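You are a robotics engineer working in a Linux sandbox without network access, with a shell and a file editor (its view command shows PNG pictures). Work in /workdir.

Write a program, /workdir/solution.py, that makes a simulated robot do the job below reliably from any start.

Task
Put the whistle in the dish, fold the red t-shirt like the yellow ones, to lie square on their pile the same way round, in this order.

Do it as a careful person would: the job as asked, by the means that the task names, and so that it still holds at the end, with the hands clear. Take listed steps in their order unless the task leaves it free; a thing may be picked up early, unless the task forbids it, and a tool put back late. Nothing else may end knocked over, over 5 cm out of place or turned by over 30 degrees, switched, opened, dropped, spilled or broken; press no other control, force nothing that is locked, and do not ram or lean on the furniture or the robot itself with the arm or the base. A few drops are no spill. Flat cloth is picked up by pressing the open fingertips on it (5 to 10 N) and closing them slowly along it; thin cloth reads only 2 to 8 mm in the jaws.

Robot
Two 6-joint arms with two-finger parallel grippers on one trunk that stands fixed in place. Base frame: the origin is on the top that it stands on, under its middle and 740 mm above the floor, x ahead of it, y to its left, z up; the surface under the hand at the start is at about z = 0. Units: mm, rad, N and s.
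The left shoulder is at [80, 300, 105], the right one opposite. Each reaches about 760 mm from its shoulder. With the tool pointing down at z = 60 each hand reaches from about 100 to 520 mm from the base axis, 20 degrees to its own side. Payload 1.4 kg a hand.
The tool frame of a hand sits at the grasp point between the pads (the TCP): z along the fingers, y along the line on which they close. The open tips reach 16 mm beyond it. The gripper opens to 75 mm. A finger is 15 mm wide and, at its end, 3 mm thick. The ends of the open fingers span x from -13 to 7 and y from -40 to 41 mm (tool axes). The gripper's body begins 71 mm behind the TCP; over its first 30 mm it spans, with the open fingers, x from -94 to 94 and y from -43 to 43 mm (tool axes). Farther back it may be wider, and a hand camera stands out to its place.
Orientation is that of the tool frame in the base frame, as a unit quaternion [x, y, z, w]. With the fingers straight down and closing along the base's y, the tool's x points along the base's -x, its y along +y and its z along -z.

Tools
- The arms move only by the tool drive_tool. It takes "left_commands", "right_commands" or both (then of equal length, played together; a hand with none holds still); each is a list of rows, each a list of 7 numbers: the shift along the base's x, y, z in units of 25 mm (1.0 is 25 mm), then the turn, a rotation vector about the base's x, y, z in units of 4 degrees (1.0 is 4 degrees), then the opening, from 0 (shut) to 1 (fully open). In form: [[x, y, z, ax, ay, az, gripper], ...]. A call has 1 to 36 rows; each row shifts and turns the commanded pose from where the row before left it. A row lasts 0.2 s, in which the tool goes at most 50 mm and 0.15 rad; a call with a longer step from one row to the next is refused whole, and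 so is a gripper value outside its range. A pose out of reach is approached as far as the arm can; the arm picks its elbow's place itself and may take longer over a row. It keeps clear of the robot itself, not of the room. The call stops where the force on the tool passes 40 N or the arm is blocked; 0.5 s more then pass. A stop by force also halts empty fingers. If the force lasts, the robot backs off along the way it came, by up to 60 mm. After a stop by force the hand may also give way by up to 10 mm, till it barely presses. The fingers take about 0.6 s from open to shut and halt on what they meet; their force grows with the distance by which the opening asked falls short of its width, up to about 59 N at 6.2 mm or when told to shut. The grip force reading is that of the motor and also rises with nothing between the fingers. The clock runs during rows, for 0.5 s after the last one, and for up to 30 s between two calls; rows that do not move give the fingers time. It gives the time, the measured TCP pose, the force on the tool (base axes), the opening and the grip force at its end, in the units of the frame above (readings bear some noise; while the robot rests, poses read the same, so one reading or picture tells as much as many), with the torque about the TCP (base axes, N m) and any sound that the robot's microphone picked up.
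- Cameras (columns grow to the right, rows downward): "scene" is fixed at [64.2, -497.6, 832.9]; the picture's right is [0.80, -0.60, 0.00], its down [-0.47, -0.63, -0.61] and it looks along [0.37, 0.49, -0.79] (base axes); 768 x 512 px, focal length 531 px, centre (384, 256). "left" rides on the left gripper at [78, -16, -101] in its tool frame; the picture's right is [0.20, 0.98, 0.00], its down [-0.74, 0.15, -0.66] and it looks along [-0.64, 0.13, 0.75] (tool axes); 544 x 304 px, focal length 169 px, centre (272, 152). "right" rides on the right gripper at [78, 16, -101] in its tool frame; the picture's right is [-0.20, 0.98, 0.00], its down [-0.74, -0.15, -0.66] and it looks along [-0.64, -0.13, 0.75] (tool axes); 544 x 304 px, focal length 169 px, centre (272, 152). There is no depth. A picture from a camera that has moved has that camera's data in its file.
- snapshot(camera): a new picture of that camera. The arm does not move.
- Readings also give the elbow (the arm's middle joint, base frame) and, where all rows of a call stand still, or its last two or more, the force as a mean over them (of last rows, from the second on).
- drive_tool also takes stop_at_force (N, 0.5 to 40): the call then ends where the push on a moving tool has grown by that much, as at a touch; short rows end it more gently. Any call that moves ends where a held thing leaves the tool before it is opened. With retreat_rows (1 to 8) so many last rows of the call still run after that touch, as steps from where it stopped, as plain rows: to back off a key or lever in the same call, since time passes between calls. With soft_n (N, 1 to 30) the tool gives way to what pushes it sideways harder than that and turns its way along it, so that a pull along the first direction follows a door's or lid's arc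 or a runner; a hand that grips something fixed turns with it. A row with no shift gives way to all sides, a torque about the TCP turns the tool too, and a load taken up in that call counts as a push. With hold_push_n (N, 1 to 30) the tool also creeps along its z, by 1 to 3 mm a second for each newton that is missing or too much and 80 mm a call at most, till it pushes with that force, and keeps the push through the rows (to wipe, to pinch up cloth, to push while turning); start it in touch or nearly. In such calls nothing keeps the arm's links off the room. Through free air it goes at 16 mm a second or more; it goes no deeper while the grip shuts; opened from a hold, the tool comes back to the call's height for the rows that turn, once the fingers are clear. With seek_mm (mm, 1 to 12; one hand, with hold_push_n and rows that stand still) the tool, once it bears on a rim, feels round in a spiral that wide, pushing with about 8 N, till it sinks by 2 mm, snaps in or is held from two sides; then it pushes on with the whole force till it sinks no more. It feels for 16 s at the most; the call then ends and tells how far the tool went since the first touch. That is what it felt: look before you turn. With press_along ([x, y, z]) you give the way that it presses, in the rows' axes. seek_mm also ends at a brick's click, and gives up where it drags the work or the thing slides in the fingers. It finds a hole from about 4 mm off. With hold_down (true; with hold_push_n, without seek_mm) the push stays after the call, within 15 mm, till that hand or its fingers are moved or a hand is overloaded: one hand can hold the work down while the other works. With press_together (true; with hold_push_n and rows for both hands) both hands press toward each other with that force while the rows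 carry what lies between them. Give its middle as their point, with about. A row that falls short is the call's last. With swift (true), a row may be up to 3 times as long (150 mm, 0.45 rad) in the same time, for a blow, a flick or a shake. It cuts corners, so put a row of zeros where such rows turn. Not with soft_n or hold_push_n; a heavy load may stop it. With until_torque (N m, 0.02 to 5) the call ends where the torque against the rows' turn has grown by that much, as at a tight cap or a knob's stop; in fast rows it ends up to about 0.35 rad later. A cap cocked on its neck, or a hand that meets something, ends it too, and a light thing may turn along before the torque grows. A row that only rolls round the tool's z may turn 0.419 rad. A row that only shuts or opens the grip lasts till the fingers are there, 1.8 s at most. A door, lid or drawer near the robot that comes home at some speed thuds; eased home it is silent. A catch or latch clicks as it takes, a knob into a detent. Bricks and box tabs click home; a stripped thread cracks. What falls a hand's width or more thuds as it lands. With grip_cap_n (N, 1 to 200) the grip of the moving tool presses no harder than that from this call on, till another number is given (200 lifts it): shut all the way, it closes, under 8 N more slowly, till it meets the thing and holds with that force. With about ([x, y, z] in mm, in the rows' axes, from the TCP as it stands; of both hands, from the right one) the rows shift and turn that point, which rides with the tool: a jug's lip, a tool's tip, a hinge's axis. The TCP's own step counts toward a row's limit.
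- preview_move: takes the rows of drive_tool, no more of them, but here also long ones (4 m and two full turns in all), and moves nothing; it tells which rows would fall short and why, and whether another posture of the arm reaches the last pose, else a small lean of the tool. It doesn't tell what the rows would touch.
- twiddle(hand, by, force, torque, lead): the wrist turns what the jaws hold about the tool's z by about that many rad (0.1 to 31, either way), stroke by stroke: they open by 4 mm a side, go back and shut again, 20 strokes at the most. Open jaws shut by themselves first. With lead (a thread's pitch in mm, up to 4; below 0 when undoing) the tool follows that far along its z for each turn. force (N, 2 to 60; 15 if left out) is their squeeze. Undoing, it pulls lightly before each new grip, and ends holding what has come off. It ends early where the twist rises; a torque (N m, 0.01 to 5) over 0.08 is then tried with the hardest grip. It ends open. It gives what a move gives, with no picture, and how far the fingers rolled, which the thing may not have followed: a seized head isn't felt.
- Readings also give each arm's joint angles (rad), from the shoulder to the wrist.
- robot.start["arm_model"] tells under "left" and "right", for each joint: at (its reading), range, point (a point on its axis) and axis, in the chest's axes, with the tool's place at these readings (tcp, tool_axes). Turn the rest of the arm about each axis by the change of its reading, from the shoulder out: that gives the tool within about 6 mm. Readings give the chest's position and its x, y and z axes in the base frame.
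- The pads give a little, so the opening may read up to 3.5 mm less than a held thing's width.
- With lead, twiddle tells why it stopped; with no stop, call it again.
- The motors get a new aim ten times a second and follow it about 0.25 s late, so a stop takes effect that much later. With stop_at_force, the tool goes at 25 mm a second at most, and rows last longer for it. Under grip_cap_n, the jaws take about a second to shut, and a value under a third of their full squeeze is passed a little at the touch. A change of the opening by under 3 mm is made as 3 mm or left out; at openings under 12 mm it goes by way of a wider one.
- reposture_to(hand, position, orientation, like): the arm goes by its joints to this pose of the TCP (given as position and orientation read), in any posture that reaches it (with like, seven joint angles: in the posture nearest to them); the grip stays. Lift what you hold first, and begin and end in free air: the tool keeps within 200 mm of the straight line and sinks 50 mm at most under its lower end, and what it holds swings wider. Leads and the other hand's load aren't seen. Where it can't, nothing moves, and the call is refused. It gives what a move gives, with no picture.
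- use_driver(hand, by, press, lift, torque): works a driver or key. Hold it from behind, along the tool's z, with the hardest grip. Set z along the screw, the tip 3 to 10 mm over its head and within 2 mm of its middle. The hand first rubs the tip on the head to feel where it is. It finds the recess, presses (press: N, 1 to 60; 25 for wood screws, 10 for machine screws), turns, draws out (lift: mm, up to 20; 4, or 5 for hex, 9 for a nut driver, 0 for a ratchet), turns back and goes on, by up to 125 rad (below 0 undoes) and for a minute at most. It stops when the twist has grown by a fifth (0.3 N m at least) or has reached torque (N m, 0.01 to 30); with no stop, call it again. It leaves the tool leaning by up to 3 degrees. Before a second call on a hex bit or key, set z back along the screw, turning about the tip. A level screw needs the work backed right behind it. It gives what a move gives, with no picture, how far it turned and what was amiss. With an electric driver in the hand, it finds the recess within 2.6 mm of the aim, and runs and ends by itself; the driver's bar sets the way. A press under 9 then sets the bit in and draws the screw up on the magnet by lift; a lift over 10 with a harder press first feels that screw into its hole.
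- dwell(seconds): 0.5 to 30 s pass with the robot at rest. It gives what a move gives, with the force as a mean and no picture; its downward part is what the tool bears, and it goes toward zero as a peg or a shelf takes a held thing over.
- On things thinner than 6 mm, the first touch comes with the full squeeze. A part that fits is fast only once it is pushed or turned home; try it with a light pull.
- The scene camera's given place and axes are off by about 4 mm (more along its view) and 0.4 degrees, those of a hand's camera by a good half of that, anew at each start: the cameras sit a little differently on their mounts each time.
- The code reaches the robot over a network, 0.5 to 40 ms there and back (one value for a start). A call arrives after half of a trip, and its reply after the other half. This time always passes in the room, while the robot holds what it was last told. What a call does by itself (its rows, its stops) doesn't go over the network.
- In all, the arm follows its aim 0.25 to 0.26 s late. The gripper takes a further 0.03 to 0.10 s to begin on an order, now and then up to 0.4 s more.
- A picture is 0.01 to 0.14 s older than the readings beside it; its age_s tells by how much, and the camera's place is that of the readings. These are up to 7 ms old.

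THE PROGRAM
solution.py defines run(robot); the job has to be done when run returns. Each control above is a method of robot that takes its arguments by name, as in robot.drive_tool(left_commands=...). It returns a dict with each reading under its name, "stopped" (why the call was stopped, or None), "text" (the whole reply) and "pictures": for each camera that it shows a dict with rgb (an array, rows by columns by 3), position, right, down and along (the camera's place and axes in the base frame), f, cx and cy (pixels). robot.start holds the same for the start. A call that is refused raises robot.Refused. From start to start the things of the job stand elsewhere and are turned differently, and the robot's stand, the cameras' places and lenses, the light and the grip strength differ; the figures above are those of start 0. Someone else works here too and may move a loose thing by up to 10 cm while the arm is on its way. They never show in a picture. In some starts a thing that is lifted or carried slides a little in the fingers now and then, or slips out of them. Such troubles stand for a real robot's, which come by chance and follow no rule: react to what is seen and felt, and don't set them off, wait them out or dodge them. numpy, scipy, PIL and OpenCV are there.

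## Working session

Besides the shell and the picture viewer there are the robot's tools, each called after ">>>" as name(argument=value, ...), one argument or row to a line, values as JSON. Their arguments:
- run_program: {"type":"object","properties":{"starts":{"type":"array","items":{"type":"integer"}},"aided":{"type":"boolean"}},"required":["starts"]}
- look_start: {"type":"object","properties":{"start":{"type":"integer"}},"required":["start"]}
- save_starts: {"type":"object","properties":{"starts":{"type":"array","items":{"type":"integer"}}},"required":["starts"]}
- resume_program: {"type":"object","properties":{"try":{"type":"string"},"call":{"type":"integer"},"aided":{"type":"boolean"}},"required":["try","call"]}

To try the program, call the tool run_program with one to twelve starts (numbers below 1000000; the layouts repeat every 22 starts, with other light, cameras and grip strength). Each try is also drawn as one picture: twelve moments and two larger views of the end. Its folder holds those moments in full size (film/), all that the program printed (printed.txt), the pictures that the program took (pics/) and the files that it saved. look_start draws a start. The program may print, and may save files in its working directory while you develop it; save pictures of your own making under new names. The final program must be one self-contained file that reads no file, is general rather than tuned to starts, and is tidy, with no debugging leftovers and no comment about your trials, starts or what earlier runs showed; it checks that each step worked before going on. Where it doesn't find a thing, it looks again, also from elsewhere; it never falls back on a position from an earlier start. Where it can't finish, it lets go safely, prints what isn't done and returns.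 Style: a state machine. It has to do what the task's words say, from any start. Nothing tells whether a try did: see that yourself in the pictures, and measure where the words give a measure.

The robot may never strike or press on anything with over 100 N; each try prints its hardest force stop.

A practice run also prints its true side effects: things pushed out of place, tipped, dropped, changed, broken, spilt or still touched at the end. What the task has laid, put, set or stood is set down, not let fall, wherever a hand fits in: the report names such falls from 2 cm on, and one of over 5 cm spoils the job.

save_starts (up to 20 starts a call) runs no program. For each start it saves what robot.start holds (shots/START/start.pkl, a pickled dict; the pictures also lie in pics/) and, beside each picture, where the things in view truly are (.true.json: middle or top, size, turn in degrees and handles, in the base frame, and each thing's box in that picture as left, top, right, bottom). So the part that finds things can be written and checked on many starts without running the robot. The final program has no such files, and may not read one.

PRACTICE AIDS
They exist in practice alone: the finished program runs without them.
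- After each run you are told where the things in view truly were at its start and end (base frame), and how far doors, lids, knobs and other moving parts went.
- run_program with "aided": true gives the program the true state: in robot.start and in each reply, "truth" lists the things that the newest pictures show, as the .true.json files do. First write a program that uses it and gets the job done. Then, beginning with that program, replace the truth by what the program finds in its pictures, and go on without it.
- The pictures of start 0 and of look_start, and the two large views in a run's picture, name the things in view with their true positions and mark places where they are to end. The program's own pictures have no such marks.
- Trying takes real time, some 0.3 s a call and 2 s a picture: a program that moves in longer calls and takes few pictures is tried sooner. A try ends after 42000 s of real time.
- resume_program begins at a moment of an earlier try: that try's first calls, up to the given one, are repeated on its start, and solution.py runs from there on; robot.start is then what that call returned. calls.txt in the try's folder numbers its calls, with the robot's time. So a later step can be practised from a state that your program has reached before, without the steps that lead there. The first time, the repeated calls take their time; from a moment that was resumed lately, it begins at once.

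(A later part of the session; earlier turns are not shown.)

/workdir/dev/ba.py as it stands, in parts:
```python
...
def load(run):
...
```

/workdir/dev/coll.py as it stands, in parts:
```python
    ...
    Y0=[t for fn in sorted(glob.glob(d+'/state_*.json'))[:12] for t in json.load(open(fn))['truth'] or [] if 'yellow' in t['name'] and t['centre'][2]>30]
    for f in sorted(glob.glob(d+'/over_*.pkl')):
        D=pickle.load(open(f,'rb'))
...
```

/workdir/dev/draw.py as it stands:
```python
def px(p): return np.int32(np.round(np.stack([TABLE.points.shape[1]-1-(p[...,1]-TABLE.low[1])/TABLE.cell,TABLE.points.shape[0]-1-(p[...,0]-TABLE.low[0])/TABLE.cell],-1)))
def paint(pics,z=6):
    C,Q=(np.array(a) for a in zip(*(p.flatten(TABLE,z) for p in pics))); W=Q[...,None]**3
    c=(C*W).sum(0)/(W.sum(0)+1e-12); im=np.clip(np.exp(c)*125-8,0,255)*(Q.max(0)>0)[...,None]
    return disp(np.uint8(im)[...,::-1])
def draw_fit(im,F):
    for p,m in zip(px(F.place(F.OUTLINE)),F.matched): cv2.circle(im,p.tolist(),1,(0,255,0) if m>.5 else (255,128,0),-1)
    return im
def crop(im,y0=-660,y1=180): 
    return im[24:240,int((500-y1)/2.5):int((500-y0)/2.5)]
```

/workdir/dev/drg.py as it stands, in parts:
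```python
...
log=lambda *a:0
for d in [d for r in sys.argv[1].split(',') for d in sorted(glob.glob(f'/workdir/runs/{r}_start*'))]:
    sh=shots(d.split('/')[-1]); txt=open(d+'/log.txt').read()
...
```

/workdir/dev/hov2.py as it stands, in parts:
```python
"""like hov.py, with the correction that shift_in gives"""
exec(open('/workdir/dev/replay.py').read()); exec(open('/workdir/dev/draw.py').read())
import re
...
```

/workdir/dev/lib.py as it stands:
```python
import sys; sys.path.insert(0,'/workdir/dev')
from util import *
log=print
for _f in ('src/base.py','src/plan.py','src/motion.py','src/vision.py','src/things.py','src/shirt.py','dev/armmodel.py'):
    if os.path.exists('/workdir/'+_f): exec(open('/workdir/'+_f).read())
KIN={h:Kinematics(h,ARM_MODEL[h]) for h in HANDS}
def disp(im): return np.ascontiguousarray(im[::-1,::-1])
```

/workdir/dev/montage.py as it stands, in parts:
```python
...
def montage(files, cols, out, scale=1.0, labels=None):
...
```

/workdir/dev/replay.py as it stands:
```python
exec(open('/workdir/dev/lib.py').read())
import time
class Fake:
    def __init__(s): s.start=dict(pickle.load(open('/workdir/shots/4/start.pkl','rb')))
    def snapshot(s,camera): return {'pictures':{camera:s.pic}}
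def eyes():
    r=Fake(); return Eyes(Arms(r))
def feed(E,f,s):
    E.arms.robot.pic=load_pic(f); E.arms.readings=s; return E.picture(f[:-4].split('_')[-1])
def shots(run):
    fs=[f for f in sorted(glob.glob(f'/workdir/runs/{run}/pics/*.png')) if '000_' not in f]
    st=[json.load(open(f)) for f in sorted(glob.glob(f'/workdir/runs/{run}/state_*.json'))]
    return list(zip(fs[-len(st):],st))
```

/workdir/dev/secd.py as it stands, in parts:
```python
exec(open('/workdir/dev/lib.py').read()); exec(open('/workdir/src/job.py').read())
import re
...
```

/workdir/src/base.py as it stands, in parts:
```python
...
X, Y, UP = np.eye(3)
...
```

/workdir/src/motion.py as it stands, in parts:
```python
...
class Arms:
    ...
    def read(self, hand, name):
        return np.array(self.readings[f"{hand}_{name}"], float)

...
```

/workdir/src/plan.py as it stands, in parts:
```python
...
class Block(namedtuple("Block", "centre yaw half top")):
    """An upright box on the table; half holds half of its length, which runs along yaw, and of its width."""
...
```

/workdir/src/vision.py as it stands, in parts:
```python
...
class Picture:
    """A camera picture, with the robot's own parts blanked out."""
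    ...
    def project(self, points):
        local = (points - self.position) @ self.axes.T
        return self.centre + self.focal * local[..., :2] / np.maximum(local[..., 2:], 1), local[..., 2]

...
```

View /workdir/runs/057_start233/film.png

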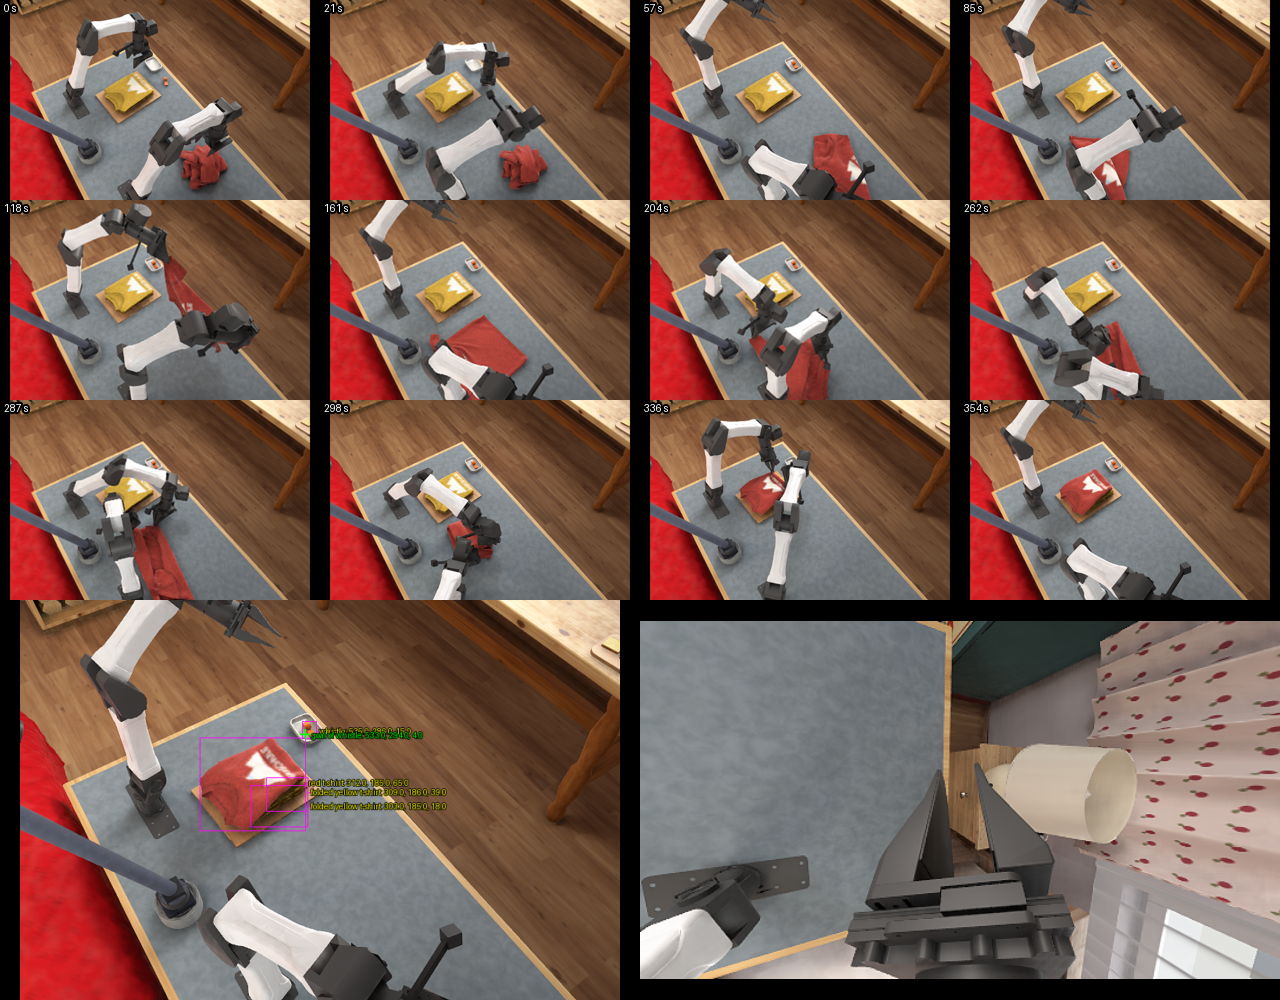

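View /workdir/dev/m0.png

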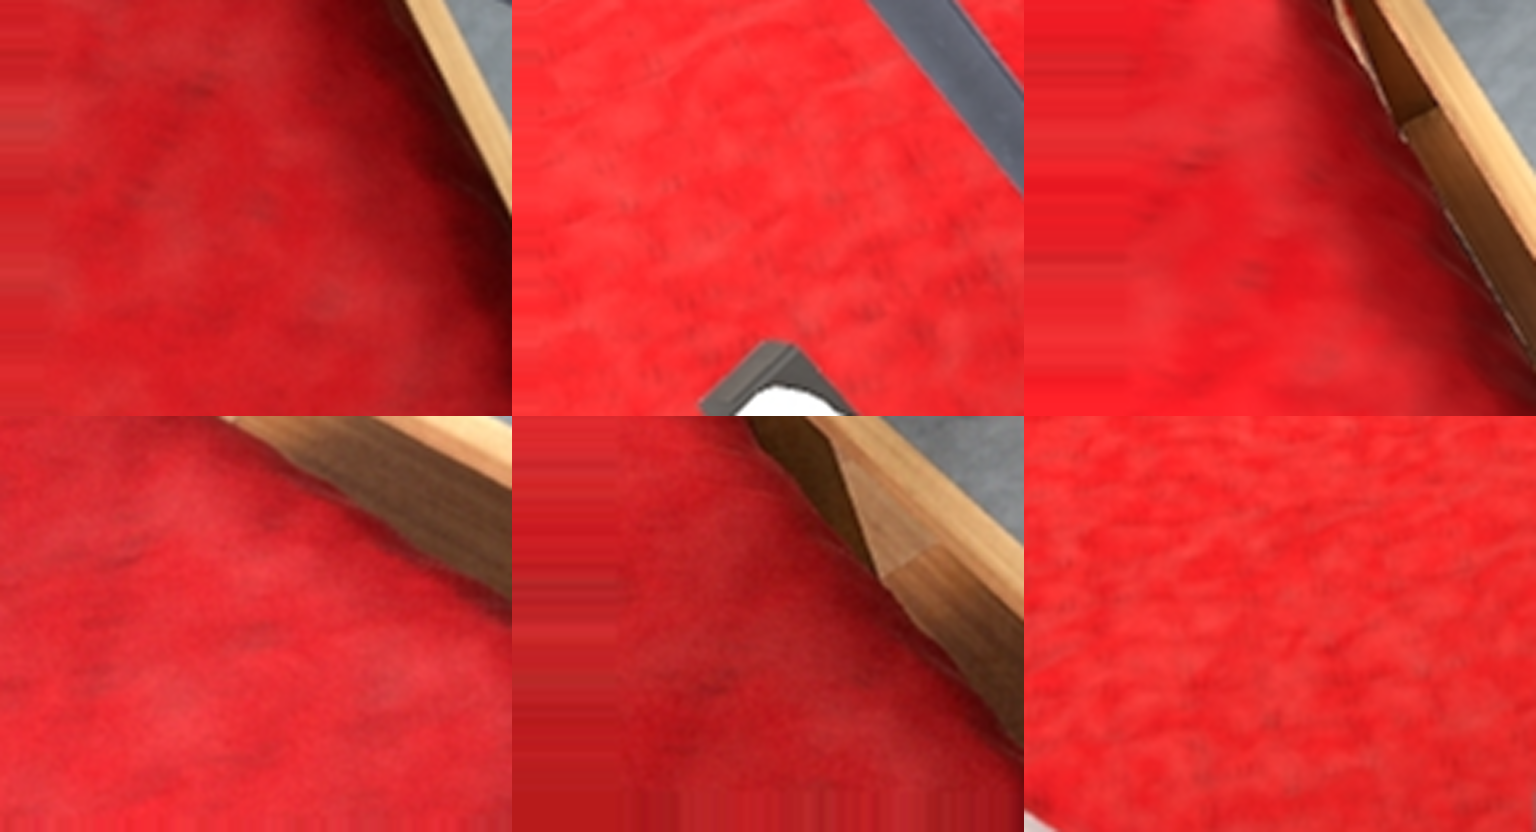

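```bash
cd /workdir && cat > dev/side.py <<'EOF'
"""side.py RUN: the scene camera's view of each stack"""
exec(open('/workdir/dev/lib.py').read()); exec(open('/workdir/dev/draw.py').read())
def pic(v):
    p=Picture.__new__(Picture); p.__dict__.update(v); p.rgb=np.float32(p.rgb); return p
ims=[]
for d in [d for r in sys.argv[1].split(',') for d in sorted(glob.glob(f'/workdir/runs/{r}_start*'))]:
    for f in sorted(glob.glob(d+'/over_*.pkl')):
        D=pickle.load(open(f,'rb'))
        if D['history'][-1]!='stack': continue
        P=pic(D['pics'][-1]); x,y=P.project(Block(*D['pile']).centre+50*UP)[0]
        im=cv2.resize(cv2.getRectSubPix(np.uint8(P.rgb)[...,::-1].copy(),(180,150),(float(x),float(y))),None,fx=2.1,fy=2.1,interpolation=cv2.INTER_CUBIC)
        cv2.putText(im,d[-3:]+f[-7:-4],(3,14),0,.5,(0,255,255),1); ims.append(im)
montage(ims,4,'/workdir/dev/m0.png')
EOF
python3 dev/side.py 057
```

```text
(no output)
```

View /workdir/dev/m0.png

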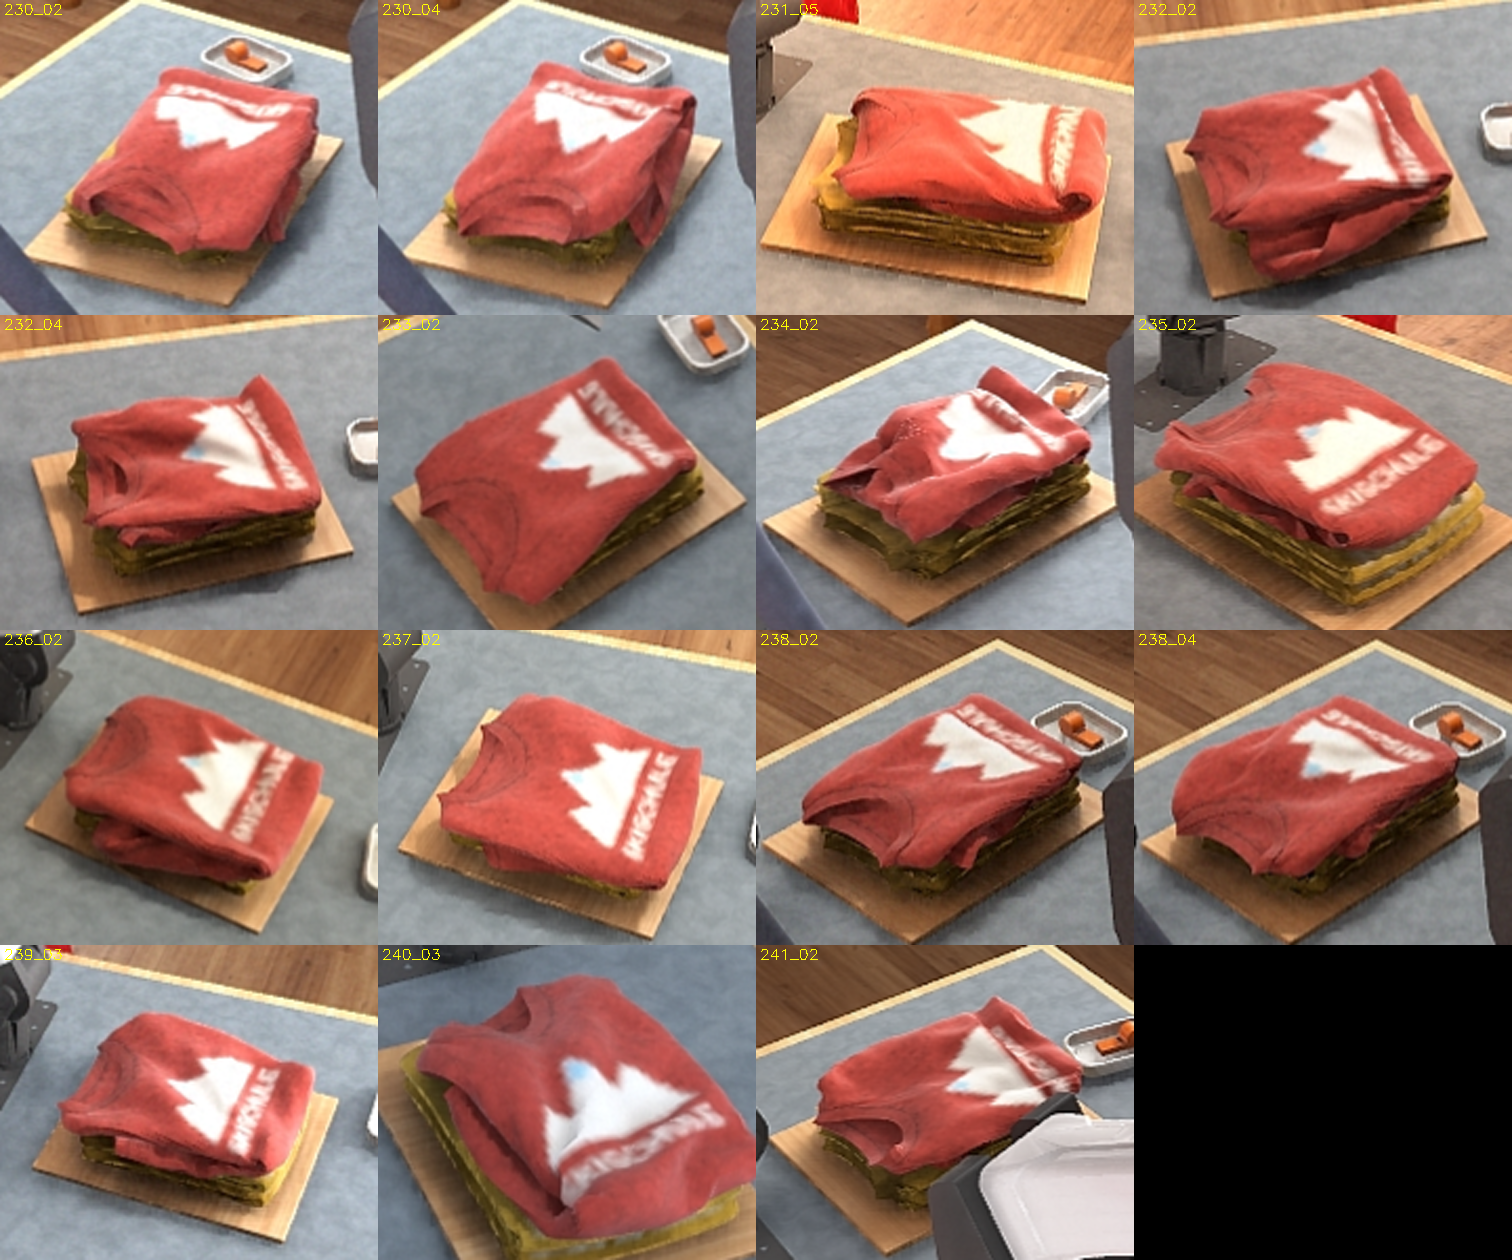

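```bash
cd /workdir && for s in 231 235 236 237 238; do echo "== $s"; grep -B7 "TROUBLE a hand fell short" runs/057_start$s/log.txt | grep -v "^      " | cut -c1-330; done
```

```text
== 231
  rehearse right 1 [-5.08,-1.39,0]
[238] w3267 t353.3 | l [308, 10, 92] F[0, 0, 1] w59.6 g0 | r [196, 24, 92] F[0, 0, 1] w59.9 g0 
[239] snap 99 left 
  aim left [0,-0,-1] [-1,1,-2] miss [0,0,0] 1
[240] snap 100 right 
  aim right [-1,-5,-0] [1,-1,-1] miss [0,-2,0] 1
[241] w3269 t354.6 | l [306, 10, 80] F[-2, 1, -1] w59.6 g0 | r [194, 21, 78] F[0, 0, 1] w59.9 g0  left hand out of reach, approached as far as the arm can: row 1 (row 1: the arm would meet the other arm; short by 7.0 mm and 0.07 rad)
TROUBLE a hand fell short of its goal @grasp>take>play
== 235
[392] w5777 t580.8 | l [320, -19, 63] F[-4, 1, -1] w6.6 g30 | r [208, -20, 63] F[2, 0, -1] w7.3 g32 
[393] w5878 t585.5 | l [199, 171, 309] F[0, -6, 2] w6.3 g28 | r [189, 49, 302] F[0, 4, -4] w6.9 g31  right hand out of reach, approached as far as the arm can: row 21 (row 21: joint 4 at its end (1 is at the shoulder); short by 18.0 mm and 0.122 rad)
TROUBLE a hand fell short of its goal @lift>move>play
== 236
[200] w2800 t292.8 | l [292, -74, 116] F[-2, 2, -1] w1.7 g59 | r [178, -73, 121] F[0, -2, -1] w2.0 g59 
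[201] w2813 t293.5 | l [295, -53, 121] F[2, -2, 1] w1.4 g59 | r [179, -68, 123] F[0, -1, -1] w2.0 g60  right hand out of reach, approached as far as the arm can: row 1 (row 1: the arm would meet the other arm; short by 15.0 mm and 0.07 rad)
TROUBLE a hand fell short of its goal @turn_over>lift>move>play
== 237
[169] w2381 t253.9 | l [289, -51, 56] F[4, -6, 0] w2.2 g53 | r [177, -51, 89] F[-2, 5, -2] w2.9 g53  left hand out of reach, approached as far as the arm can: row 3 (row 3: the arm would meet the other arm; short by 14.0 mm and 0.052 rad)
[170] w2397 t254.7 | l [301, -52, 61] F[5, -10, -2] w2.2 g53 | r [178, -35, 100] F[-6, 8, 1] w2.9 g53  left hand out of reach, approached as far as the arm can: row 1 (row 1: the arm would meet the other arm; short by 4.0 mm and 0.017 rad)
TROUBLE a hand fell short of its goal @turn_over>lift>move>play
== 238
[189] w2544 t268.7 | l [322, -141, 83] F[0, -3, 0] w22.7 g0 | r [204, -141, 82] F[1, 0, 2] w22.4 g0 
[190] snap 76 left 
  rehearse left 1 [-1.30,-1.99,-0]
[191] snap 77 right 
  rehearse right 0.30 [-3.64,-2.17,-0]
[192] w2548 t271.6 | l [301, -10, 86] F[0, 1, 0] w48.8 g0 
[193] w2550 t273.6 | r [164, -17, 148] F[0, 0, 0] w49.4 g0  right hand out of reach, approached as far as the arm can: row 7 (row 7: the arm would meet the other arm; short by 29.0 mm and 0.14 rad)
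TROUBLE a hand fell short of its goal @turn_over>grasp>hover>travel>play
--
[199] w2562 t283.3 | l [322, -134, 85] F[0, 0, 0] w22.7 g0 | r [192, -142, 90] F[-1, 0, 1] w22.4 g0 
[200] snap 81 left 
  rehearse left 1 [-0.48,-1.74,-0]
[201] snap 82 right 
  rehearse right 0.30 [-3.60,-2.45,-0]
[202] w2566 t286.3 | l [296, -11, 77] F[3, -2, 0] w51.8 g0 
[203] w2568 t288.2 | r [171, -14, 166] F[-1, -2, -1] w52.5 g0  right hand out of reach, approached as far as the arm can: row 7 (row 7: the arm would meet the other arm; short by 42.0 mm and 0.209 rad)
TROUBLE a hand fell short of its goal @turn_over>grasp>hover>travel>play
```

```bash
cd /workdir && sed -n '190,194p' runs/057_start238/calls.txt | cut -c1-400; grep -c "would meet" runs/05[567]_*/log.txt | tr '\n' ' '; ls dev/*.py | tr '\n' ' '; grep -B14 -A22 "^\[169\]" runs/057_start237/log.txt | cut -c1-200 | head -60;  grep -B22 -A2 "^\[200\]" runs/057_start236/log.txt | cut -c1-200
```

```text
190 268.8 s snapshot
191 269.0 s snapshot
192 271.6 s drive_tool
193 273.6 s drive_tool
194 275.1 s drive_tool
runs/055_start198/log.txt:0 runs/055_start199/log.txt:0 runs/055_start200/log.txt:0 runs/055_start201/log.txt:0 runs/055_start202/log.txt:0 runs/055_start203/log.txt:0 runs/055_start204/log.txt:0 runs/055_start205/log.txt:0 runs/055_start206/log.txt:0 runs/055_start207/log.txt:0 runs/055_start208/log.txt:0 runs/055_start209/log.txt:0 runs/056_start210/log.txt:0 runs/056_start211/log.txt:0 runs/056_start212/log.txt:1 runs/056_start213/log.txt:2 runs/056_start214/log.txt:1 runs/056_start215/log.txt:1 runs/056_start216/log.txt:0 runs/056_start217/log.txt:0 runs/056_start218/log.txt:2 runs/056_start219/log.txt:0 runs/056_start223/log.txt:0 runs/056_start229/log.txt:0 runs/057_start230/log.txt:2 runs/057_start231/log.txt:4 runs/057_start232/log.txt:0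 runs/057_start233/log.txt:0 runs/057_start234/log.txt:2 runs/057_start235/log.txt:3 runs/057_start236/log.txt:3 runs/057_start237/log.txt:4 runs/057_start238/log.txt:2 runs/057_start239/log.txt:1 runs/057_start240/log.txt:3 runs/057_start241/log.txt:0 dev/armmodel.py dev/ba.py dev/ba2.py dev/ba3.py dev/chain.py dev/coll.py dev/cover.py dev/draw.py dev/drg.py dev/ed.py dev/exp2.py dev/exp3.py dev/exp4.py dev/exp5.py dev/exp5lib.py dev/exp6.py dev/exp7.py dev/exp7lib.py dev/exp8.py dev/explib.py dev/firsts.py dev/fit2.py dev/fit3.py dev/fitcaps.py dev/full.py dev/gaps.py dev/grips.py dev/halfs.py dev/hang.py dev/hov.py dev/hov2.py dev/job_038.py dev/job_039.py dev/late.py dev/lib.py dev/lk.py dev/looks.py dev/mock.py dev/montage.py dev/off.py dev/over.py dev/overlay.py dev/peeks.py dev/picno.py dev/piles.py dev/replay.py dev/res.py dev/secd.py dev/show.py dev/side.py dev/snaps.py dev/stackpics.py dev/stk.py dev/story.py dev/t_fit.py dev/t_reg.py dev/tops.py dev/trace.py dev/tru.py dev/tsize.py dev/util.py dev/views.py dev/views2.py dev/views3.py dev/views4.py dev/widths.py dev/wset.py dev/wtest.py       l [300,21,105] z[0,-0.20,-1] y[-0.30,0.90,-0.20] r [193,15,105] z[-0.20,0.70,-0.70] y[0.20,0.70,0.70]
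      l [309,66,105] z[0,-0.10,-1] y[-0.30,1,-0.10] r [202,59,105] z[-0.20,0.80,-0.60] y[0.20,0.60,0.80]
      l [319,110,105] z[0,0,-1] y[-0.30,1,0] r [210,103,105] z[-0.20,0.90,-0.50] y[0.20,0.50,0.80]
      l [330,154,105] z[0,0,-1] y[-0.30,1,0] r [218,147,105] z[0,0.90,-0.50] y[0.10,0.50,0.90]
      l [340,199,105] z[0,0.10,-1] y[-0.30,1,0.10] r [226,192,105] z[0,0.90,-0.30] y[0.10,0.30,0.90]
      l [340,199,105] z[0,0.10,-1] y[-0.30,1,0.10] r [226,192,105] z[0,0.90,-0.30] y[0.10,0.30,0.90]
      l [337,156,139] z[0.10,0.10,-1] y[-0.20,1,0.10] r [224,151,139] z[-0.20,0.90,-0.40] y[0.40,0.40,0.80]
      l [334,103,162] z[0.20,0,-1] y[-0.10,1,0] r [222,100,162] z[0,0.90,-0.40] y[0.40,0.40,0.80]
      l [330,43,170] z[0.20,-0.10,-1] y[0,1,-0.20] r [220,43,170] z[0.10,0.80,-0.50] y[0.50,0.40,0.80]
      l [327,-17,163] z[0.30,-0.10,-1] y[0.10,1,-0.10] r [217,-14,163] z[0.20,0.80,-0.50] y[0.50,0.40,0.70]
      l [325,-71,142] z[0.20,-0.10,-1] y[0.20,1,-0.10] r [212,-64,142] z[0.30,0.70,-0.60] y[0.50,0.40,0.70]
      l [324,-116,109] z[0.30,-0.20,-0.90] y[0.20,1,-0.20] r [206,-100,109] z[0.30,0.70,-0.60] y[0.50,0.40,0.70]
      l [322,-145,67] z[0.30,-0.20,-0.90] y[0.30,1,-0.10] r [203,-127,67] z[0.30,0.70,-0.70] y[0.60,0.40,0.70]
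      l [321,-156,20] z[0.30,-0.20,-0.90] y[0.60,0.80,0] r [203,-138,20] z[0.30,0.60,-0.70] y[0.60,0.50,0.70]
[169] w2381 t253.9 | l [289, -51, 56] F[4, -6, 0] w2.2 g53 | r [177, -51, 89] F[-2, 5, -2] w2.9 g53  left hand out of reach, approached as far as the arm can: row 3 (row 3: the arm would meet the othe
[170] w2397 t254.7 | l [301, -52, 61] F[5, -10, -2] w2.2 g53 | r [178, -35, 100] F[-6, 8, 1] w2.9 g53  left hand out of reach, approached as far as the arm can: row 1 (row 1: the arm would meet the ot
TROUBLE a hand fell short of its goal @turn_over>lift>move>play
[171] w2413 t255.6 | r [181, -40, 98] F[-8, 8, 0] w2.9 g53  right hand out of reach, approached as far as the arm can: row 2 (row 2: the arm would meet the other arm; short by 22.0 mm and 0.07 rad)
[172] w2452 t258.2 | l [301, -32, 154] F[3, -1, 1] w34.2 g0 | r [189, -68, 173] F[-1, 0, 0] w33.8 g0 
STATE inspect
[173] w2455 t260.8 | l [392, 199, 463] F[2, 1, 2] w22.2 g0 | r [252, -558, 373] F[1, 2, -3] w22.8 g0 
[174] snap 66 scene {own_corners:[[224,6,13],[256,-5,13],[143,-308,32],[263,-287,14]] neck:[209,-409,2] lies_open:0.47 top_z:35}
[175] snap 67 left 
[176] snap 68 right 
LOOK 10 call 176 [second side] sideways -0.09 area 69069 print 0 hidden 0.00 trust [1,1,1]
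squared <210,-204 86d 426x164> [10.89,2.01] 0.97
squared <210,-204 86d 426x164> [10.89,2.01] 0.97
STATE fold_in_half
[177] w2462 t265.8 | l [296, -145, 92] F[1, -1, 1] w22.2 g0 | r [188, -137, 73] F[-1, -1, 0] w22.8 g0 
[178] snap 69 left 
  rehearse left 1 [3.46,5.30,-0]
[179] snap 70 right 
  rehearse right 0.30 [-0.61,-4.69,0]
[180] w2467 t269.1 | l [393, 206, 451] F[1, 1, 2] w22.2 g0 
[181] w2469 t271.0 | r [164, 3, 86] F[0, 1, 1] w51.8 g0 
[182] w2470 t272.7 | l [279, 2, 74] F[1, 0, 1] w52.2 g0 
[183] snap 71 left 
[197] snap 80 right 
  aim right [8,-1,-2] [-0,0,2] miss [1,-2,0] 1
[198] w2727 t288.1 | l [292, -18, 47] F[-2, 2, 0] w48.6 g0 | r [179, -19, 49] F[-1, 0, 0] w49.0 g0  left hand out of reach, approached as far as the arm can: row 4 (row 4: the arm would meet the other
[199] w2764 t291.1 | l [297, -37, 24] F[-2, 0, 2] w1.7 g59 | r [183, -35, 22] F[0, 4, 5] w2.0 g59 
turn [[287,-33,0],[172,-28,0]] {left:[280,-396,20] right:[159,-390,20]} [48,246,0] 2.15 1.54
      l [281,-23,4] z[-0.40,-0.10,-0.90] y[-0.30,1,-0] r [180,-20,8] z[0,-0.20,-1] y[-0.20,1,-0.20]
      l [288,-76,105] z[-0.20,-0.30,-0.90] y[-0.30,0.90,-0.20] r [180,-71,105] z[0.10,-0.20,-1] y[-0.60,0.80,-0.20]
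      l [297,-32,105] z[-0.20,-0.30,-0.90] y[-0.30,0.90,-0.20] r [188,-27,105] z[0.30,-0.10,-0.90] y[-0.50,0.80,-0.30]
      l [306,11,105] z[-0.10,-0.20,-1] y[-0.30,0.90,-0.10] r [197,16,105] z[0.60,-0,-0.80] y[-0.50,0.80,-0.30]
      l [314,53,105] z[-0.10,-0.10,-1] y[-0.30,1,-0] r [204,60,105] z[0.50,0.20,-0.80] y[-0.50,0.80,-0.20]
      l [323,96,105] z[-0.10,-0.10,-1] y[-0.30,1,-0] r [212,103,105] z[0.70,0.20,-0.70] y[-0.20,1,0]
      l [331,140,105] z[-0.10,-0.10,-1] y[-0.30,1,-0] r [219,147,105] z[0.70,0.40,-0.60] y[-0.30,0.90,0.30]
      l [339,183,105] z[-0.10,-0.10,-1] y[-0.30,1,-0] r [227,191,105] z[0.80,0.40,-0.50] y[-0.10,0.80,0.60]
      l [339,183,105] z[-0.10,-0.10,-1] y[-0.30,1,-0] r [227,191,105] z[0.60,0.60,-0.50] y[-0.10,0.70,0.70]
      l [338,142,139] z[0,-0.10,-1] y[-0.20,1,-0.10] r [226,149,139] z[0.40,0.80,-0.40] y[-0,0.50,0.90]
      l [336,89,162] z[0.20,-0.10,-1] y[-0.10,1,-0.10] r [224,97,162] z[0.30,0.80,-0.50] y[0.20,0.40,0.90]
      l [334,31,170] z[0.20,-0.20,-1] y[-0,1,-0.20] r [223,39,170] z[0.20,0.80,-0.50] y[0.30,0.40,0.90]
      l [333,-27,163] z[0.30,-0.20,-0.90] y[0.10,1,-0.20] r [221,-20,163] z[0.30,0.80,-0.60] y[0.40,0.50,0.80]
      l [331,-80,142] z[0.30,-0.30,-0.90] y[0.20,1,-0.20] r [219,-73,142] z[0.30,0.70,-0.60] y[0.40,0.50,0.80]
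      l [329,-122,109] z[0.30,-0.20,-0.90] y[0.20,1,-0.20] r [217,-115,109] z[0.30,0.70,-0.60] y[0.50,0.40,0.80]
      l [328,-149,67] z[0.30,-0.20,-0.90] y[0.20,1,-0.10] r [215,-143,67] z[0.30,0.70,-0.70] y[0.50,0.50,0.70]
      l [327,-161,20] z[0.30,-0.20,-0.90] y[0.20,1,-0.10] r [213,-154,20] z[0.30,0.70,-0.70] y[0.50,0.50,0.70]
[200] w2800 t292.8 | l [292, -74, 116] F[-2, 2, -1] w1.7 g59 | r [178, -73, 121] F[0, -2, -1] w2.0 g59 
[201] w2813 t293.5 | l [295, -53, 121] F[2, -2, 1] w1.4 g59 | r [179, -68, 123] F[0, -1, -1] w2.0 g60  right hand out of reach, approached as far as the arm can: row 1 (row 1: the arm would meet the o
TROUBLE a hand fell short of its goal @turn_over>lift>move>play
```

```bash
cd /workdir && ls -la dev/exp[5-8]*.py dev/fitcaps.py dev/gaps.py; cat dev/exp8.py | head -60; head -30 dev/fitcaps.py; cat dev/gaps.py; ls runs | sed 's/_start.*//' | uniq | tr '\n' ' '
```

```text
-rw-r--r-- 1 agent agent   116 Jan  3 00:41 dev/exp5.py
-rw-r--r-- 1 agent agent 19319 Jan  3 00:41 dev/exp5lib.py
-rw-r--r-- 1 agent agent  1774 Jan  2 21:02 dev/exp6.py
-rw-r--r-- 1 agent agent   233 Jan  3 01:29 dev/exp7.py
-rw-r--r-- 1 agent agent  2585 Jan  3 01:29 dev/exp7lib.py
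-rw-r--r-- 1 agent agent  2811 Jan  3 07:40 dev/exp8.py
-rw-r--r-- 1 agent agent  2108 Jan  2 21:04 dev/fitcaps.py
-rw-r--r-- 1 agent agent  1285 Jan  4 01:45 dev/gaps.py
def run(robot):
    raw=robot; robot=Traced(robot); A=Arms(robot); K=A.kin; R=Kinematics.RADII
    seed=int(abs(robot.start['pictures']['scene']['position'][0])*10+abs(robot.start['pictures']['scene']['position'][1])*1000); rng=np.random.default_rng(seed)
    up={h:Pose(*K[h].forward(vec(0.5 if h=='left' else -0.3,0,1.2,1.3,0,0)),.3) for h in HANDS}
    A.move(up,pace=A.QUICK,by_joints=True)
    q0={h:K[h].inverse(*up[h][:2])[0] for h in HANDS}
    def g(ql,qr): return gap(K['left'].balls(ql),R,K['right'].balls(qr),R)
    def batch(N=3000):
        pl=np.c_[rng.uniform(120,480,N),rng.uniform(-280,350,N),rng.choice([20,40,80,120,180,280,400],N)]
        a=np.where(rng.random(N)<.55,np.pi+rng.uniform(-.5,.6,N),rng.uniform(np.pi-.5,2*np.pi+.3,N))
        pr=pl+heading(a)*rng.uniform(50,280,N)[:,None]+UP*rng.normal(0,20,N)[:,None]; pr[:,2]=np.maximum(pr[:,2],15)
        P={'left':pl,'right':pr}; AX={}; Q={}; ok=np.ones(N,bool)
        for h in HANDS:
            own=K[h].azimuth(P[h]); lean=(np.interp(P[h][:,2],(140,470),(0,1.25))+rng.uniform(0,.4,N))[:,None]*heading(own-np.pi/2)
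            AX[h]=turn(lean+heading(rng.uniform(0,6.3,N))*rng.uniform(0,.8,N)[:,None])@tool_frame(own+rng.uniform(-1.95,1.95,N))
            Q[h],m=K[h].inverse(P[h],AX[h]); ok&=(m>.08)&(A.plan.clearance(K[h].balls(Q[h]))>5)
        G=g(Q['left'],Q['right']); ok&=(G>-45)&(G<15)
        for i in np.flatnonzero(ok):
            for _ in range(6):
                m=HANDS[rng.integers(2)]; d=unit(rng.normal(0,1,3)*(1,1,.6)+.8*unit(P[m][i]-P[other(m)][i]))
                ps=P[m][i]+np.outer(np.linspace(170,0,31),d); q,mg=K[m].inverse(ps,np.repeat(AX[m][i][None],31,0))
                if mg.min()<.06 or ps[0,2]<10 or A.plan.clearance(K[m].balls(q)).min()<5: continue
                s={m:q[0],other(m):Q[other(m)][i]}; t=np.linspace(0,1,7)[1:,None]
                pre={h:q0[h]+(s[h]-q0[h])*t for h in HANDS}
                if g(pre['left'],pre['right']).min()<45: continue
                yield {m:np.vstack([pre[m],q[1:]]),other(m):np.vstack([pre[other(m)],np.repeat(s[other(m)][None],30,0)])}
                break
    out=[]; t0=_time.time()
    while len(out)<900 and _time.time()-t0<900:
        for path in batch():
            F={h:K[h].forward(path[h]) for h in HANDS}
            rows=[{h:Pose(F[h][0][k],F[h][1][k],.3) for h in HANDS} for k in range(36)]
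            try: t=raw.preview_move(**A.commands(rows,A.aim))['text']
            except robot.Refused as e: t='REFUSED '+str(e)
            out.append(dict(text=t,path={h:np.float32(path[h]) for h in HANDS}))
            if _time.time()-t0>900 or len(out)>=900: break
    _pickle.dump(dict(out=out,aim={h:tuple(A.aim[h]) for h in HANDS},pose={h:tuple(A.pose(h)) for h in HANDS}),open('previews.pkl','wb'))
    log('done',len(out),_time.time()-t0)
import json,re,collections,sys
sys.path[:0]=['/workdir/src','/workdir/dev']
from base import *
from armmodel import ARM_MODEL
K={h:Kinematics(h,ARM_MODEL[h]) for h in HANDS}
D=sum([json.load(open(f'/workdir/runs/009_start{s}/previews.json')) for s in range(4)],[])
names=['base','shoulder','upper','elbow','fore','wrist','swing','motor','body','rail','cam','finger','tip']
def spheres(h,q):
    P,R=K[h].links(np.array(q)); s=-K[h].sign
    S=[(K[h].base+UP*30,0),(K[h].base+UP*65,0),(P[0],1)]
    S+=[(P[0]+(P[1]-P[0])*t,2) for t in (.2,.4,.6,.8)]+[(P[1],3)]
    S+=[(P[1]+(P[2]-P[1])*t,4) for t in (.2,.4,.6,.8)]+[(P[2],5),(P[3],6)]
    T=lambda *v:P[4]+R@vec(*v)
    S+=[(T(0,0,-160),7),(T(0,0,-120),7),(T(0,0,-85),8),(T(0,40,-85),9),(T(0,-40,-85),9),(T(80,-16*s,-101),10),(T(45,-8*s,-101),12),(T(0,0,-45),11),(T(0,0,-5),12)]
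    return np.array([x for x,_ in S]),np.array([i for _,i in S])
X=[];Y=[];kind=[]
for d in D:
    t=d['text']
    if d['kind']=='base':
        if 'short' in t and 'body' not in t: continue
        M=np.min([np.linalg.norm((lambda P:P[12:,None]-P[None,:6])(spheres('right',r['right'])[0]),axis=2) for r in d['path'][-3:]],0)
        I=spheres('right',d['q']['right'])[1]; X.append((M,I[12:],I[:6])); Y.append('short' in t); kind.append(0)
    else:
        if 'short' in t and 'other arm' not in t: continue
        M=np.min([np.linalg.norm(spheres('left',r['left'])[0][:,None]-spheres('right',r['right'])[0][None],axis=2) for r in d['path'][-5:]],0)
        I=spheres('right',d['q']['right'])[1]; X.append((M,I,I)); Y.append('short' in t); kind.append(1)
Y=np.array(Y); kind=np.array(kind)
r0=vec(45,45,35,45,32,40,40,35,40,25,20,30,20)
def clr(r): return np.array([(M-r[a][:,None]-r[b][None]).min() for M,a,b in X])
def loss(r): c=clr(r); return np.logaddexp(0,np.where(Y,c,-c)/3).sum()+((r-r0)**2).sum()/200
exec(open('/workdir/dev/replay.py').read())
import re
out=[]
for d in [d for r in sys.argv[1].split(',') for d in sorted(glob.glob(f'/workdir/runs/{r}_start*'))]:
    txt=open(d+'/log.txt').read()
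    for m in re.finditer(r'STATE (fold_in_half|stack)\n(.*?)(?=STATE|\Z)',txt,re.S):
        b=m.group(2); a=re.search(r'snap (\d+) left \n  aim left (\S+) (\S+).*\n.*\n  aim right (\S+) (\S+).*\n(.*)\n(.*)',b)
        if not a: continue
        st=json.load(open(f'{d}/state_{int(a.group(1)):03d}.json')); pos=[vec(*eval(v)) for v in re.findall(r'\| . (\[.*?\]) F',a.group(6))]
        if len(pos)<2: continue
        B=[]; Z=[]
        for h,p,tw in zip(HANDS,pos,(a.group(3),a.group(5))):
            ax=turn(-np.radians(eval(tw)))@Rotation.from_quat(st[h+'_orientation']).as_matrix(); Z.append(ax[:,2].round(2))
            B.append(KIN[h].balls(KIN[h].inverse(p,ax)[0]))
        D=norm(B[0][:,None]-B[1][None])-Kinematics.RADII[:,None]-Kinematics.RADII
        c=re.search(r'\n(?:turn|stack) .* (\S+) (\S+)\n',b)
        out.append((round(D.min()),tuple(map(int,np.unravel_index(D.argmin(),D.shape))),d[-12:],m.group(1),(pos[0]-pos[1]).tolist(),*[z.tolist() for z in Z],c and c.groups(),'MEET' if 'other arm' in a.group(6) else ''))
for o in sorted(out,key=lambda o:o[0]): print(*o)
003 004 005 006 007 008 009 010 011 012 013 014 015 016 017 018 019 020 021 022 023 024 025 026 027 028 029 030 031 032 033 034 035 036 037 038 039 040 041 042 043 044 045 046 047 048 049 050 051 052 053 054 055 056 057 
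```

```bash
cd /workdir && python3 dev/gaps.py 057 | cut -c1-170; ls runs/*/previews.pkl; grep -B1 -h "would meet" runs/057_*/log.txt | grep "would meet" | sed 's/out of reach, approached as far as the arm can//' | cut -c1-230
```

```text
6 (22, 18) 057_start235 stack [108.0, -2.0, 7.0] [-0.37, -0.5, -0.78] [0.4, -0.13, -0.91] None MEET
10 (22, 19) 057_start231 stack [112.0, -11.0, 2.0] [-0.31, -0.46, -0.83] [0.25, -0.22, -0.94] None MEET
11 (22, 18) 057_start237 stack [102.0, 3.0, 2.0] [-0.37, -0.52, -0.77] [0.56, -0.17, -0.81] None 
17 (22, 19) 057_start231 stack [111.0, -8.0, -2.0] [-0.3, -0.47, -0.83] [0.45, -0.22, -0.86] None MEET
19 (22, 19) 057_start236 stack [113.0, -5.0, -1.0] [-0.29, -0.34, -0.89] [0.64, -0.08, -0.77] None 
20 (22, 18) 057_start235 stack [102.0, 0.0, 2.0] [-0.36, -0.53, -0.77] [0.69, -0.14, -0.71] None 
22 (22, 17) 057_start231 stack [121.0, 0.0, 0.0] [-0.42, -0.47, -0.78] [0.28, -0.04, -0.96] None 
23 (7, 13) 057_start234 fold_in_half [112.0, -24.0, -4.0] [-0.52, -0.3, -0.8] [0.22, -0.07, -0.97] None MEET
24 (22, 17) 057_start239 stack [124.0, 4.0, -5.0] [-0.46, -0.46, -0.76] [0.19, -0.07, -0.98] None MEET
26 (21, 19) 057_start237 fold_in_half [105.0, -5.0, -9.0] [-0.32, -0.25, -0.91] [0.17, -0.09, -0.98] ('2.68', '0.10') 
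26 (22, 18) 057_start241 stack [122.0, -3.0, 0.0] [-0.4, -0.39, -0.83] [0.54, -0.22, -0.81] None 
30 (21, 19) 057_start235 fold_in_half [109.0, -7.0, -4.0] [-0.28, -0.27, -0.92] [0.2, -0.1, -0.97] ('2.11', '0.16') 
31 (22, 19) 057_start231 stack [119.0, -6.0, -1.0] [-0.43, -0.45, -0.78] [0.29, -0.09, -0.95] None MEET
33 (21, 19) 057_start231 fold_in_half [115.0, -4.0, 0.0] [-0.28, -0.25, -0.93] [0.21, -0.09, -0.97] ('2.02', '0.26') 
33 (21, 19) 057_start237 fold_in_half [107.0, 9.0, -7.0] [-0.41, -0.22, -0.88] [0.16, -0.11, -0.98] ('2.95', '3.19') MEET
33 (22, 14) 057_start240 stack [124.0, 14.0, 8.0] [-0.47, -0.53, -0.71] [0.22, -0.02, -0.98] None MEET
34 (21, 19) 057_start231 fold_in_half [108.0, -4.0, 0.0] [-0.39, -0.23, -0.89] [0.21, -0.09, -0.97] ('2.91', '1.55') 
38 (22, 18) 057_start239 stack [125.0, 5.0, 9.0] [-0.48, -0.43, -0.76] [0.29, 0.03, -0.96] None 
40 (22, 18) 057_start233 stack [139.0, -14.0, 3.0] [-0.37, -0.47, -0.8] [0.52, -0.15, -0.84] None 
40 (7, 13) 057_start234 fold_in_half [115.0, -21.0, 4.0] [-0.4, -0.23, -0.89] [0.23, -0.02, -0.97] ('2.09', '0.07') MEET
40 (22, 19) 057_start236 fold_in_half [139.0, 18.0, 2.0] [-0.27, -0.3, -0.92] [0.61, 0.22, -0.76] ('1.99', '0.10') 
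41 (21, 19) 057_start238 fold_in_half [128.0, -2.0, 3.0] [-0.39, -0.29, -0.87] [0.05, -0.14, -0.99] ('1.85', '0.44') 
41 (22, 18) 057_start238 stack [137.0, -11.0, -1.0] [-0.37, -0.43, -0.82] [0.57, -0.04, -0.82] None 
42 (22, 18) 057_start232 stack [131.0, -7.0, 5.0] [-0.46, -0.45, -0.76] [0.36, 0.16, -0.92] None 
42 (6, 13) 057_start234 stack [125.0, -42.0, 13.0] [-0.41, -0.37, -0.83] [0.59, -0.17, -0.78] None 
42 (21, 19) 057_start235 fold_in_half [124.0, -8.0, 3.0] [-0.35, -0.32, -0.88] [0.15, -0.11, -0.98] ('2.05', '0.32') 
43 (21, 19) 057_start236 fold_in_half [113.0, 1.0, -2.0] [-0.42, -0.33, -0.84] [0.2, -0.09, -0.98] ('2.15', '1.54') MEET
43 (22, 15) 057_start240 stack [122.0, 7.0, 9.0] [-0.47, -0.44, -0.77] [0.07, -0.1, -0.99] None MEET
43 (21, 19) 057_start241 fold_in_half [121.0, -4.0, 0.0] [-0.36, -0.25, -0.9] [0.2, -0.09, -0.98] ('1.91', '0.27') 
45 (22, 19) 057_start230 fold_in_half [130.0, 1.0, 3.0] [-0.39, -0.29, -0.87] [0.59, 0.17, -0.79] ('0.93', '0.44') 
45 (6, 13) 057_start233 fold_in_half [138.0, -31.0, 10.0] [-0.38, -0.4, -0.83] [0.46, -0.23, -0.86] ('1.06', '0.85') 
47 (22, 18) 057_start238 stack [136.0, -12.0, 11.0] [-0.3, -0.37, -0.88] [0.69, -0.02, -0.72] None 
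47 (21, 19) 057_start238 fold_in_half [122.0, -7.0, 2.0] [-0.36, -0.29, -0.88] [0.21, -0.06, -0.98] ('1.78', '1.06') 
48 (7, 13) 057_start240 fold_in_half [121.0, -8.0, 2.0] [-0.4, -0.31, -0.86] [0.21, -0.05, -0.98] ('2.26', '0.63') MEET
49 (21, 19) 057_start232 fold_in_half [111.0, -22.0, -1.0] [-0.48, -0.35, -0.8] [0.26, -0.04, -0.97] ('2.20', '0.28') 
50 (22, 19) 057_start239 fold_in_half [131.0, 16.0, 12.0] [-0.37, -0.29, -0.88] [0.55, 0.35, -0.76] ('2.82', '0.24') 
52 (6, 13) 057_start232 fold_in_half [121.0, -9.0, 0.0] [-0.43, -0.2, -0.88] [0.27, -0.02, -0.96] ('2.60', '0.22') 
53 (22, 19) 057_start230 stack [137.0, -17.0, 8.0] [-0.37, -0.35, -0.86] [0.58, 0.19, -0.79] None 
56 (5, 14) 057_start232 stack [140.0, -15.0, 1.0] [-0.3, -0.31, -0.9] [0.59, 0.11, -0.8] None 
58 (22, 19) 057_start230 fold_in_half [130.0, 1.0, 8.0] [-0.41, -0.28, -0.87] [0.64, 0.25, -0.73] ('1.01', '0.39') 
67 (22, 19) 057_start230 stack [133.0, -27.0, 2.0] [-0.38, -0.37, -0.85] [0.7, 0.15, -0.7] None 
runs/041_start0/previews.pkl
runs/041_start1/previews.pkl
runs/041_start2/previews.pkl
runs/041_start3/previews.pkl
runs/041_start4/previews.pkl
runs/041_start8/previews.pkl
[218] w2884 t297.1 | l [324, -54, 44] F[0, 0, 2] w56.6 g0 | r [191, -27, 42] F[-1, 0, 0] w56.2 g0  right hand : row 6 (row 6: the arm would meet the robot's body; short by 8.0 mm and 0.0 rad)
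[390] w5512 t559.3 | l [279, -44, 44] F[0, 0, 1] w48.8 g0 | r [149, -45, 36] F[1, -2, -1] w49.5 g0  right hand : row 3 (row 3: the arm would meet the robot's body; short by 4.0 mm and 0.0 rad)
[223] w3166 t330.6 | l [309, 14, 68] F[-1, 1, 0] w56.0 g0 | r [198, 22, 70] F[-1, -3, 0] w56.0 g0  left hand : row 2 (row 2: the arm would meet the other arm; short by 9.0 mm and 0.07 rad) right hand out of reach, approached as fa
[241] w3269 t354.6 | l [306, 10, 80] F[-2, 1, -1] w59.6 g0 | r [194, 21, 78] F[0, 0, 1] w59.9 g0  left hand : row 1 (row 1: the arm would meet the other arm; short by 7.0 mm and 0.07 rad)
[242] w3271 t356.6 | r [187, 24, 105] F[1, 3, 0] w33.9 g0  right hand : row 6 (row 6: the arm would meet the other arm; short by 19.0 mm and 0.052 rad)
[259] w3295 t376.3 | l [310, 7, 68] F[-1, 1, 1] w63.6 g0 | r [191, 13, 69] F[-1, -1, -1] w63.8 g0  left hand : row 3 (row 3: the arm would meet the other arm; short by 4.0 mm and 0.07 rad) right hand out of reach, approached as fa
[268] w4013 t385.1 | l [260, -39, 56] F[1, 1, 1] w48.6 g0 | r [148, -15, 60] F[0, 0, 0] w48.6 g0  left hand : row 3 (row 3: the arm would meet the other arm; short by 9.0 mm and 0.052 rad) right hand out of reach, approached as fa
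[288] w4083 t412.0 | l [261, -37, 50] F[-4, 3, 0] w51.9 g0 | r [146, -16, 46] F[0, 1, 2] w51.9 g0  left hand : row 3 (row 3: the arm would meet the other arm; short by 4.0 mm and 0.017 rad)
[164] w2234 t241.9 | l [291, -66, 66] F[-1, 2, -1] w3.0 g51 | r [179, -59, 66] F[0, -1, -1] w4.3 g9  right hand : row 2 (row 2: the arm would meet the other arm; short by 12.0 mm and 0.035 rad)
[192] w2670 t276.2 | l [314, 22, 55] F[-2, 2, 0] w55.8 g0 | r [206, 24, 48] F[-1, -2, 0] w56.4 g0  left hand : row 2 (row 2: the arm would meet the other arm; short by 6.0 mm and 0.035 rad)
[361] w5319 t539.1 | l [304, -58, 65] F[2, -2, 0] w3.3 g51 | r [176, -46, 48] F[1, 0, -1] w3.0 g50  right hand : row 2 (row 2: the arm would meet the other arm; short by 30.0 mm and 0.105 rad)
[198] w2727 t288.1 | l [292, -18, 47] F[-2, 2, 0] w48.6 g0 | r [179, -19, 49] F[-1, 0, 0] w49.0 g0  left hand : row 4 (row 4: the arm would meet the other arm; short by 5.0 mm and 0.052 rad)
[201] w2813 t293.5 | l [295, -53, 121] F[2, -2, 1] w1.4 g59 | r [179, -68, 123] F[0, -1, -1] w2.0 g60  right hand : row 1 (row 1: the arm would meet the other arm; short by 15.0 mm and 0.07 rad)
[215] w2992 t317.0 | l [307, -24, 32] F[-2, 2, 1] w51.3 g0 | r [168, -42, 30] F[0, 0, 1] w52.0 g0  right hand : row 7 (row 7: the arm would meet the robot's body; short by 8.0 mm and 0.0 rad)
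[167] w2292 t248.9 | l [280, -9, 48] F[-2, 2, 0] w49.0 g0 | r [173, -18, 55] F[0, 0, 1] w48.8 g0  left hand : row 4 (row 4: the arm would meet the other arm; short by 7.0 mm and 0.07 rad)
[169] w2381 t253.9 | l [289, -51, 56] F[4, -6, 0] w2.2 g53 | r [177, -51, 89] F[-2, 5, -2] w2.9 g53  left hand : row 3 (row 3: the arm would meet the other arm; short by 14.0 mm and 0.052 rad)
[170] w2397 t254.7 | l [301, -52, 61] F[5, -10, -2] w2.2 g53 | r [178, -35, 100] F[-6, 8, 1] w2.9 g53  left hand : row 1 (row 1: the arm would meet the other arm; short by 4.0 mm and 0.017 rad)
[171] w2413 t255.6 | r [181, -40, 98] F[-8, 8, 0] w2.9 g53  right hand : row 2 (row 2: the arm would meet the other arm; short by 22.0 mm and 0.07 rad)
[193] w2550 t273.6 | r [164, -17, 148] F[0, 0, 0] w49.4 g0  right hand : row 7 (row 7: the arm would meet the other arm; short by 29.0 mm and 0.14 rad)
[203] w2568 t288.2 | r [171, -14, 166] F[-1, -2, -1] w52.5 g0  right hand : row 7 (row 7: the arm would meet the other arm; short by 42.0 mm and 0.209 rad)
[223] w2712 t311.2 | l [304, 17, 61] F[-4, 2, 0] w56.3 g0 | r [180, 13, 66] F[-1, -1, 0] w55.6 g0  left hand : row 2 (row 2: the arm would meet the other arm; short by 12.0 mm and 0.035 rad) right hand out of reach, approached as 
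[180] w2518 t271.0 | l [286, -17, 51] F[0, 0, 0] w49.4 g0 | r [165, -9, 49] F[1, 0, 0] w48.5 g0  left hand : row 4 (row 4: the arm would meet the other arm; short by 9.0 mm and 0.105 rad)
[209] w2974 t309.3 | l [291, 27, 68] F[-1, 0, -1] w55.8 g0 | r [169, 20, 59] F[-1, -2, 1] w55.9 g0  left hand : row 3 (row 3: the arm would meet the other arm; short by 11.0 mm and 0.122 rad)
[227] w3110 t332.8 | l [297, 22, 55] F[-2, 1, 1] w60.0 g0 | r [173, 8, 47] F[-1, -2, 0] w59.7 g0  left hand : row 2 (row 2: the arm would meet the other arm; short by 11.0 mm and 0.07 rad)
```

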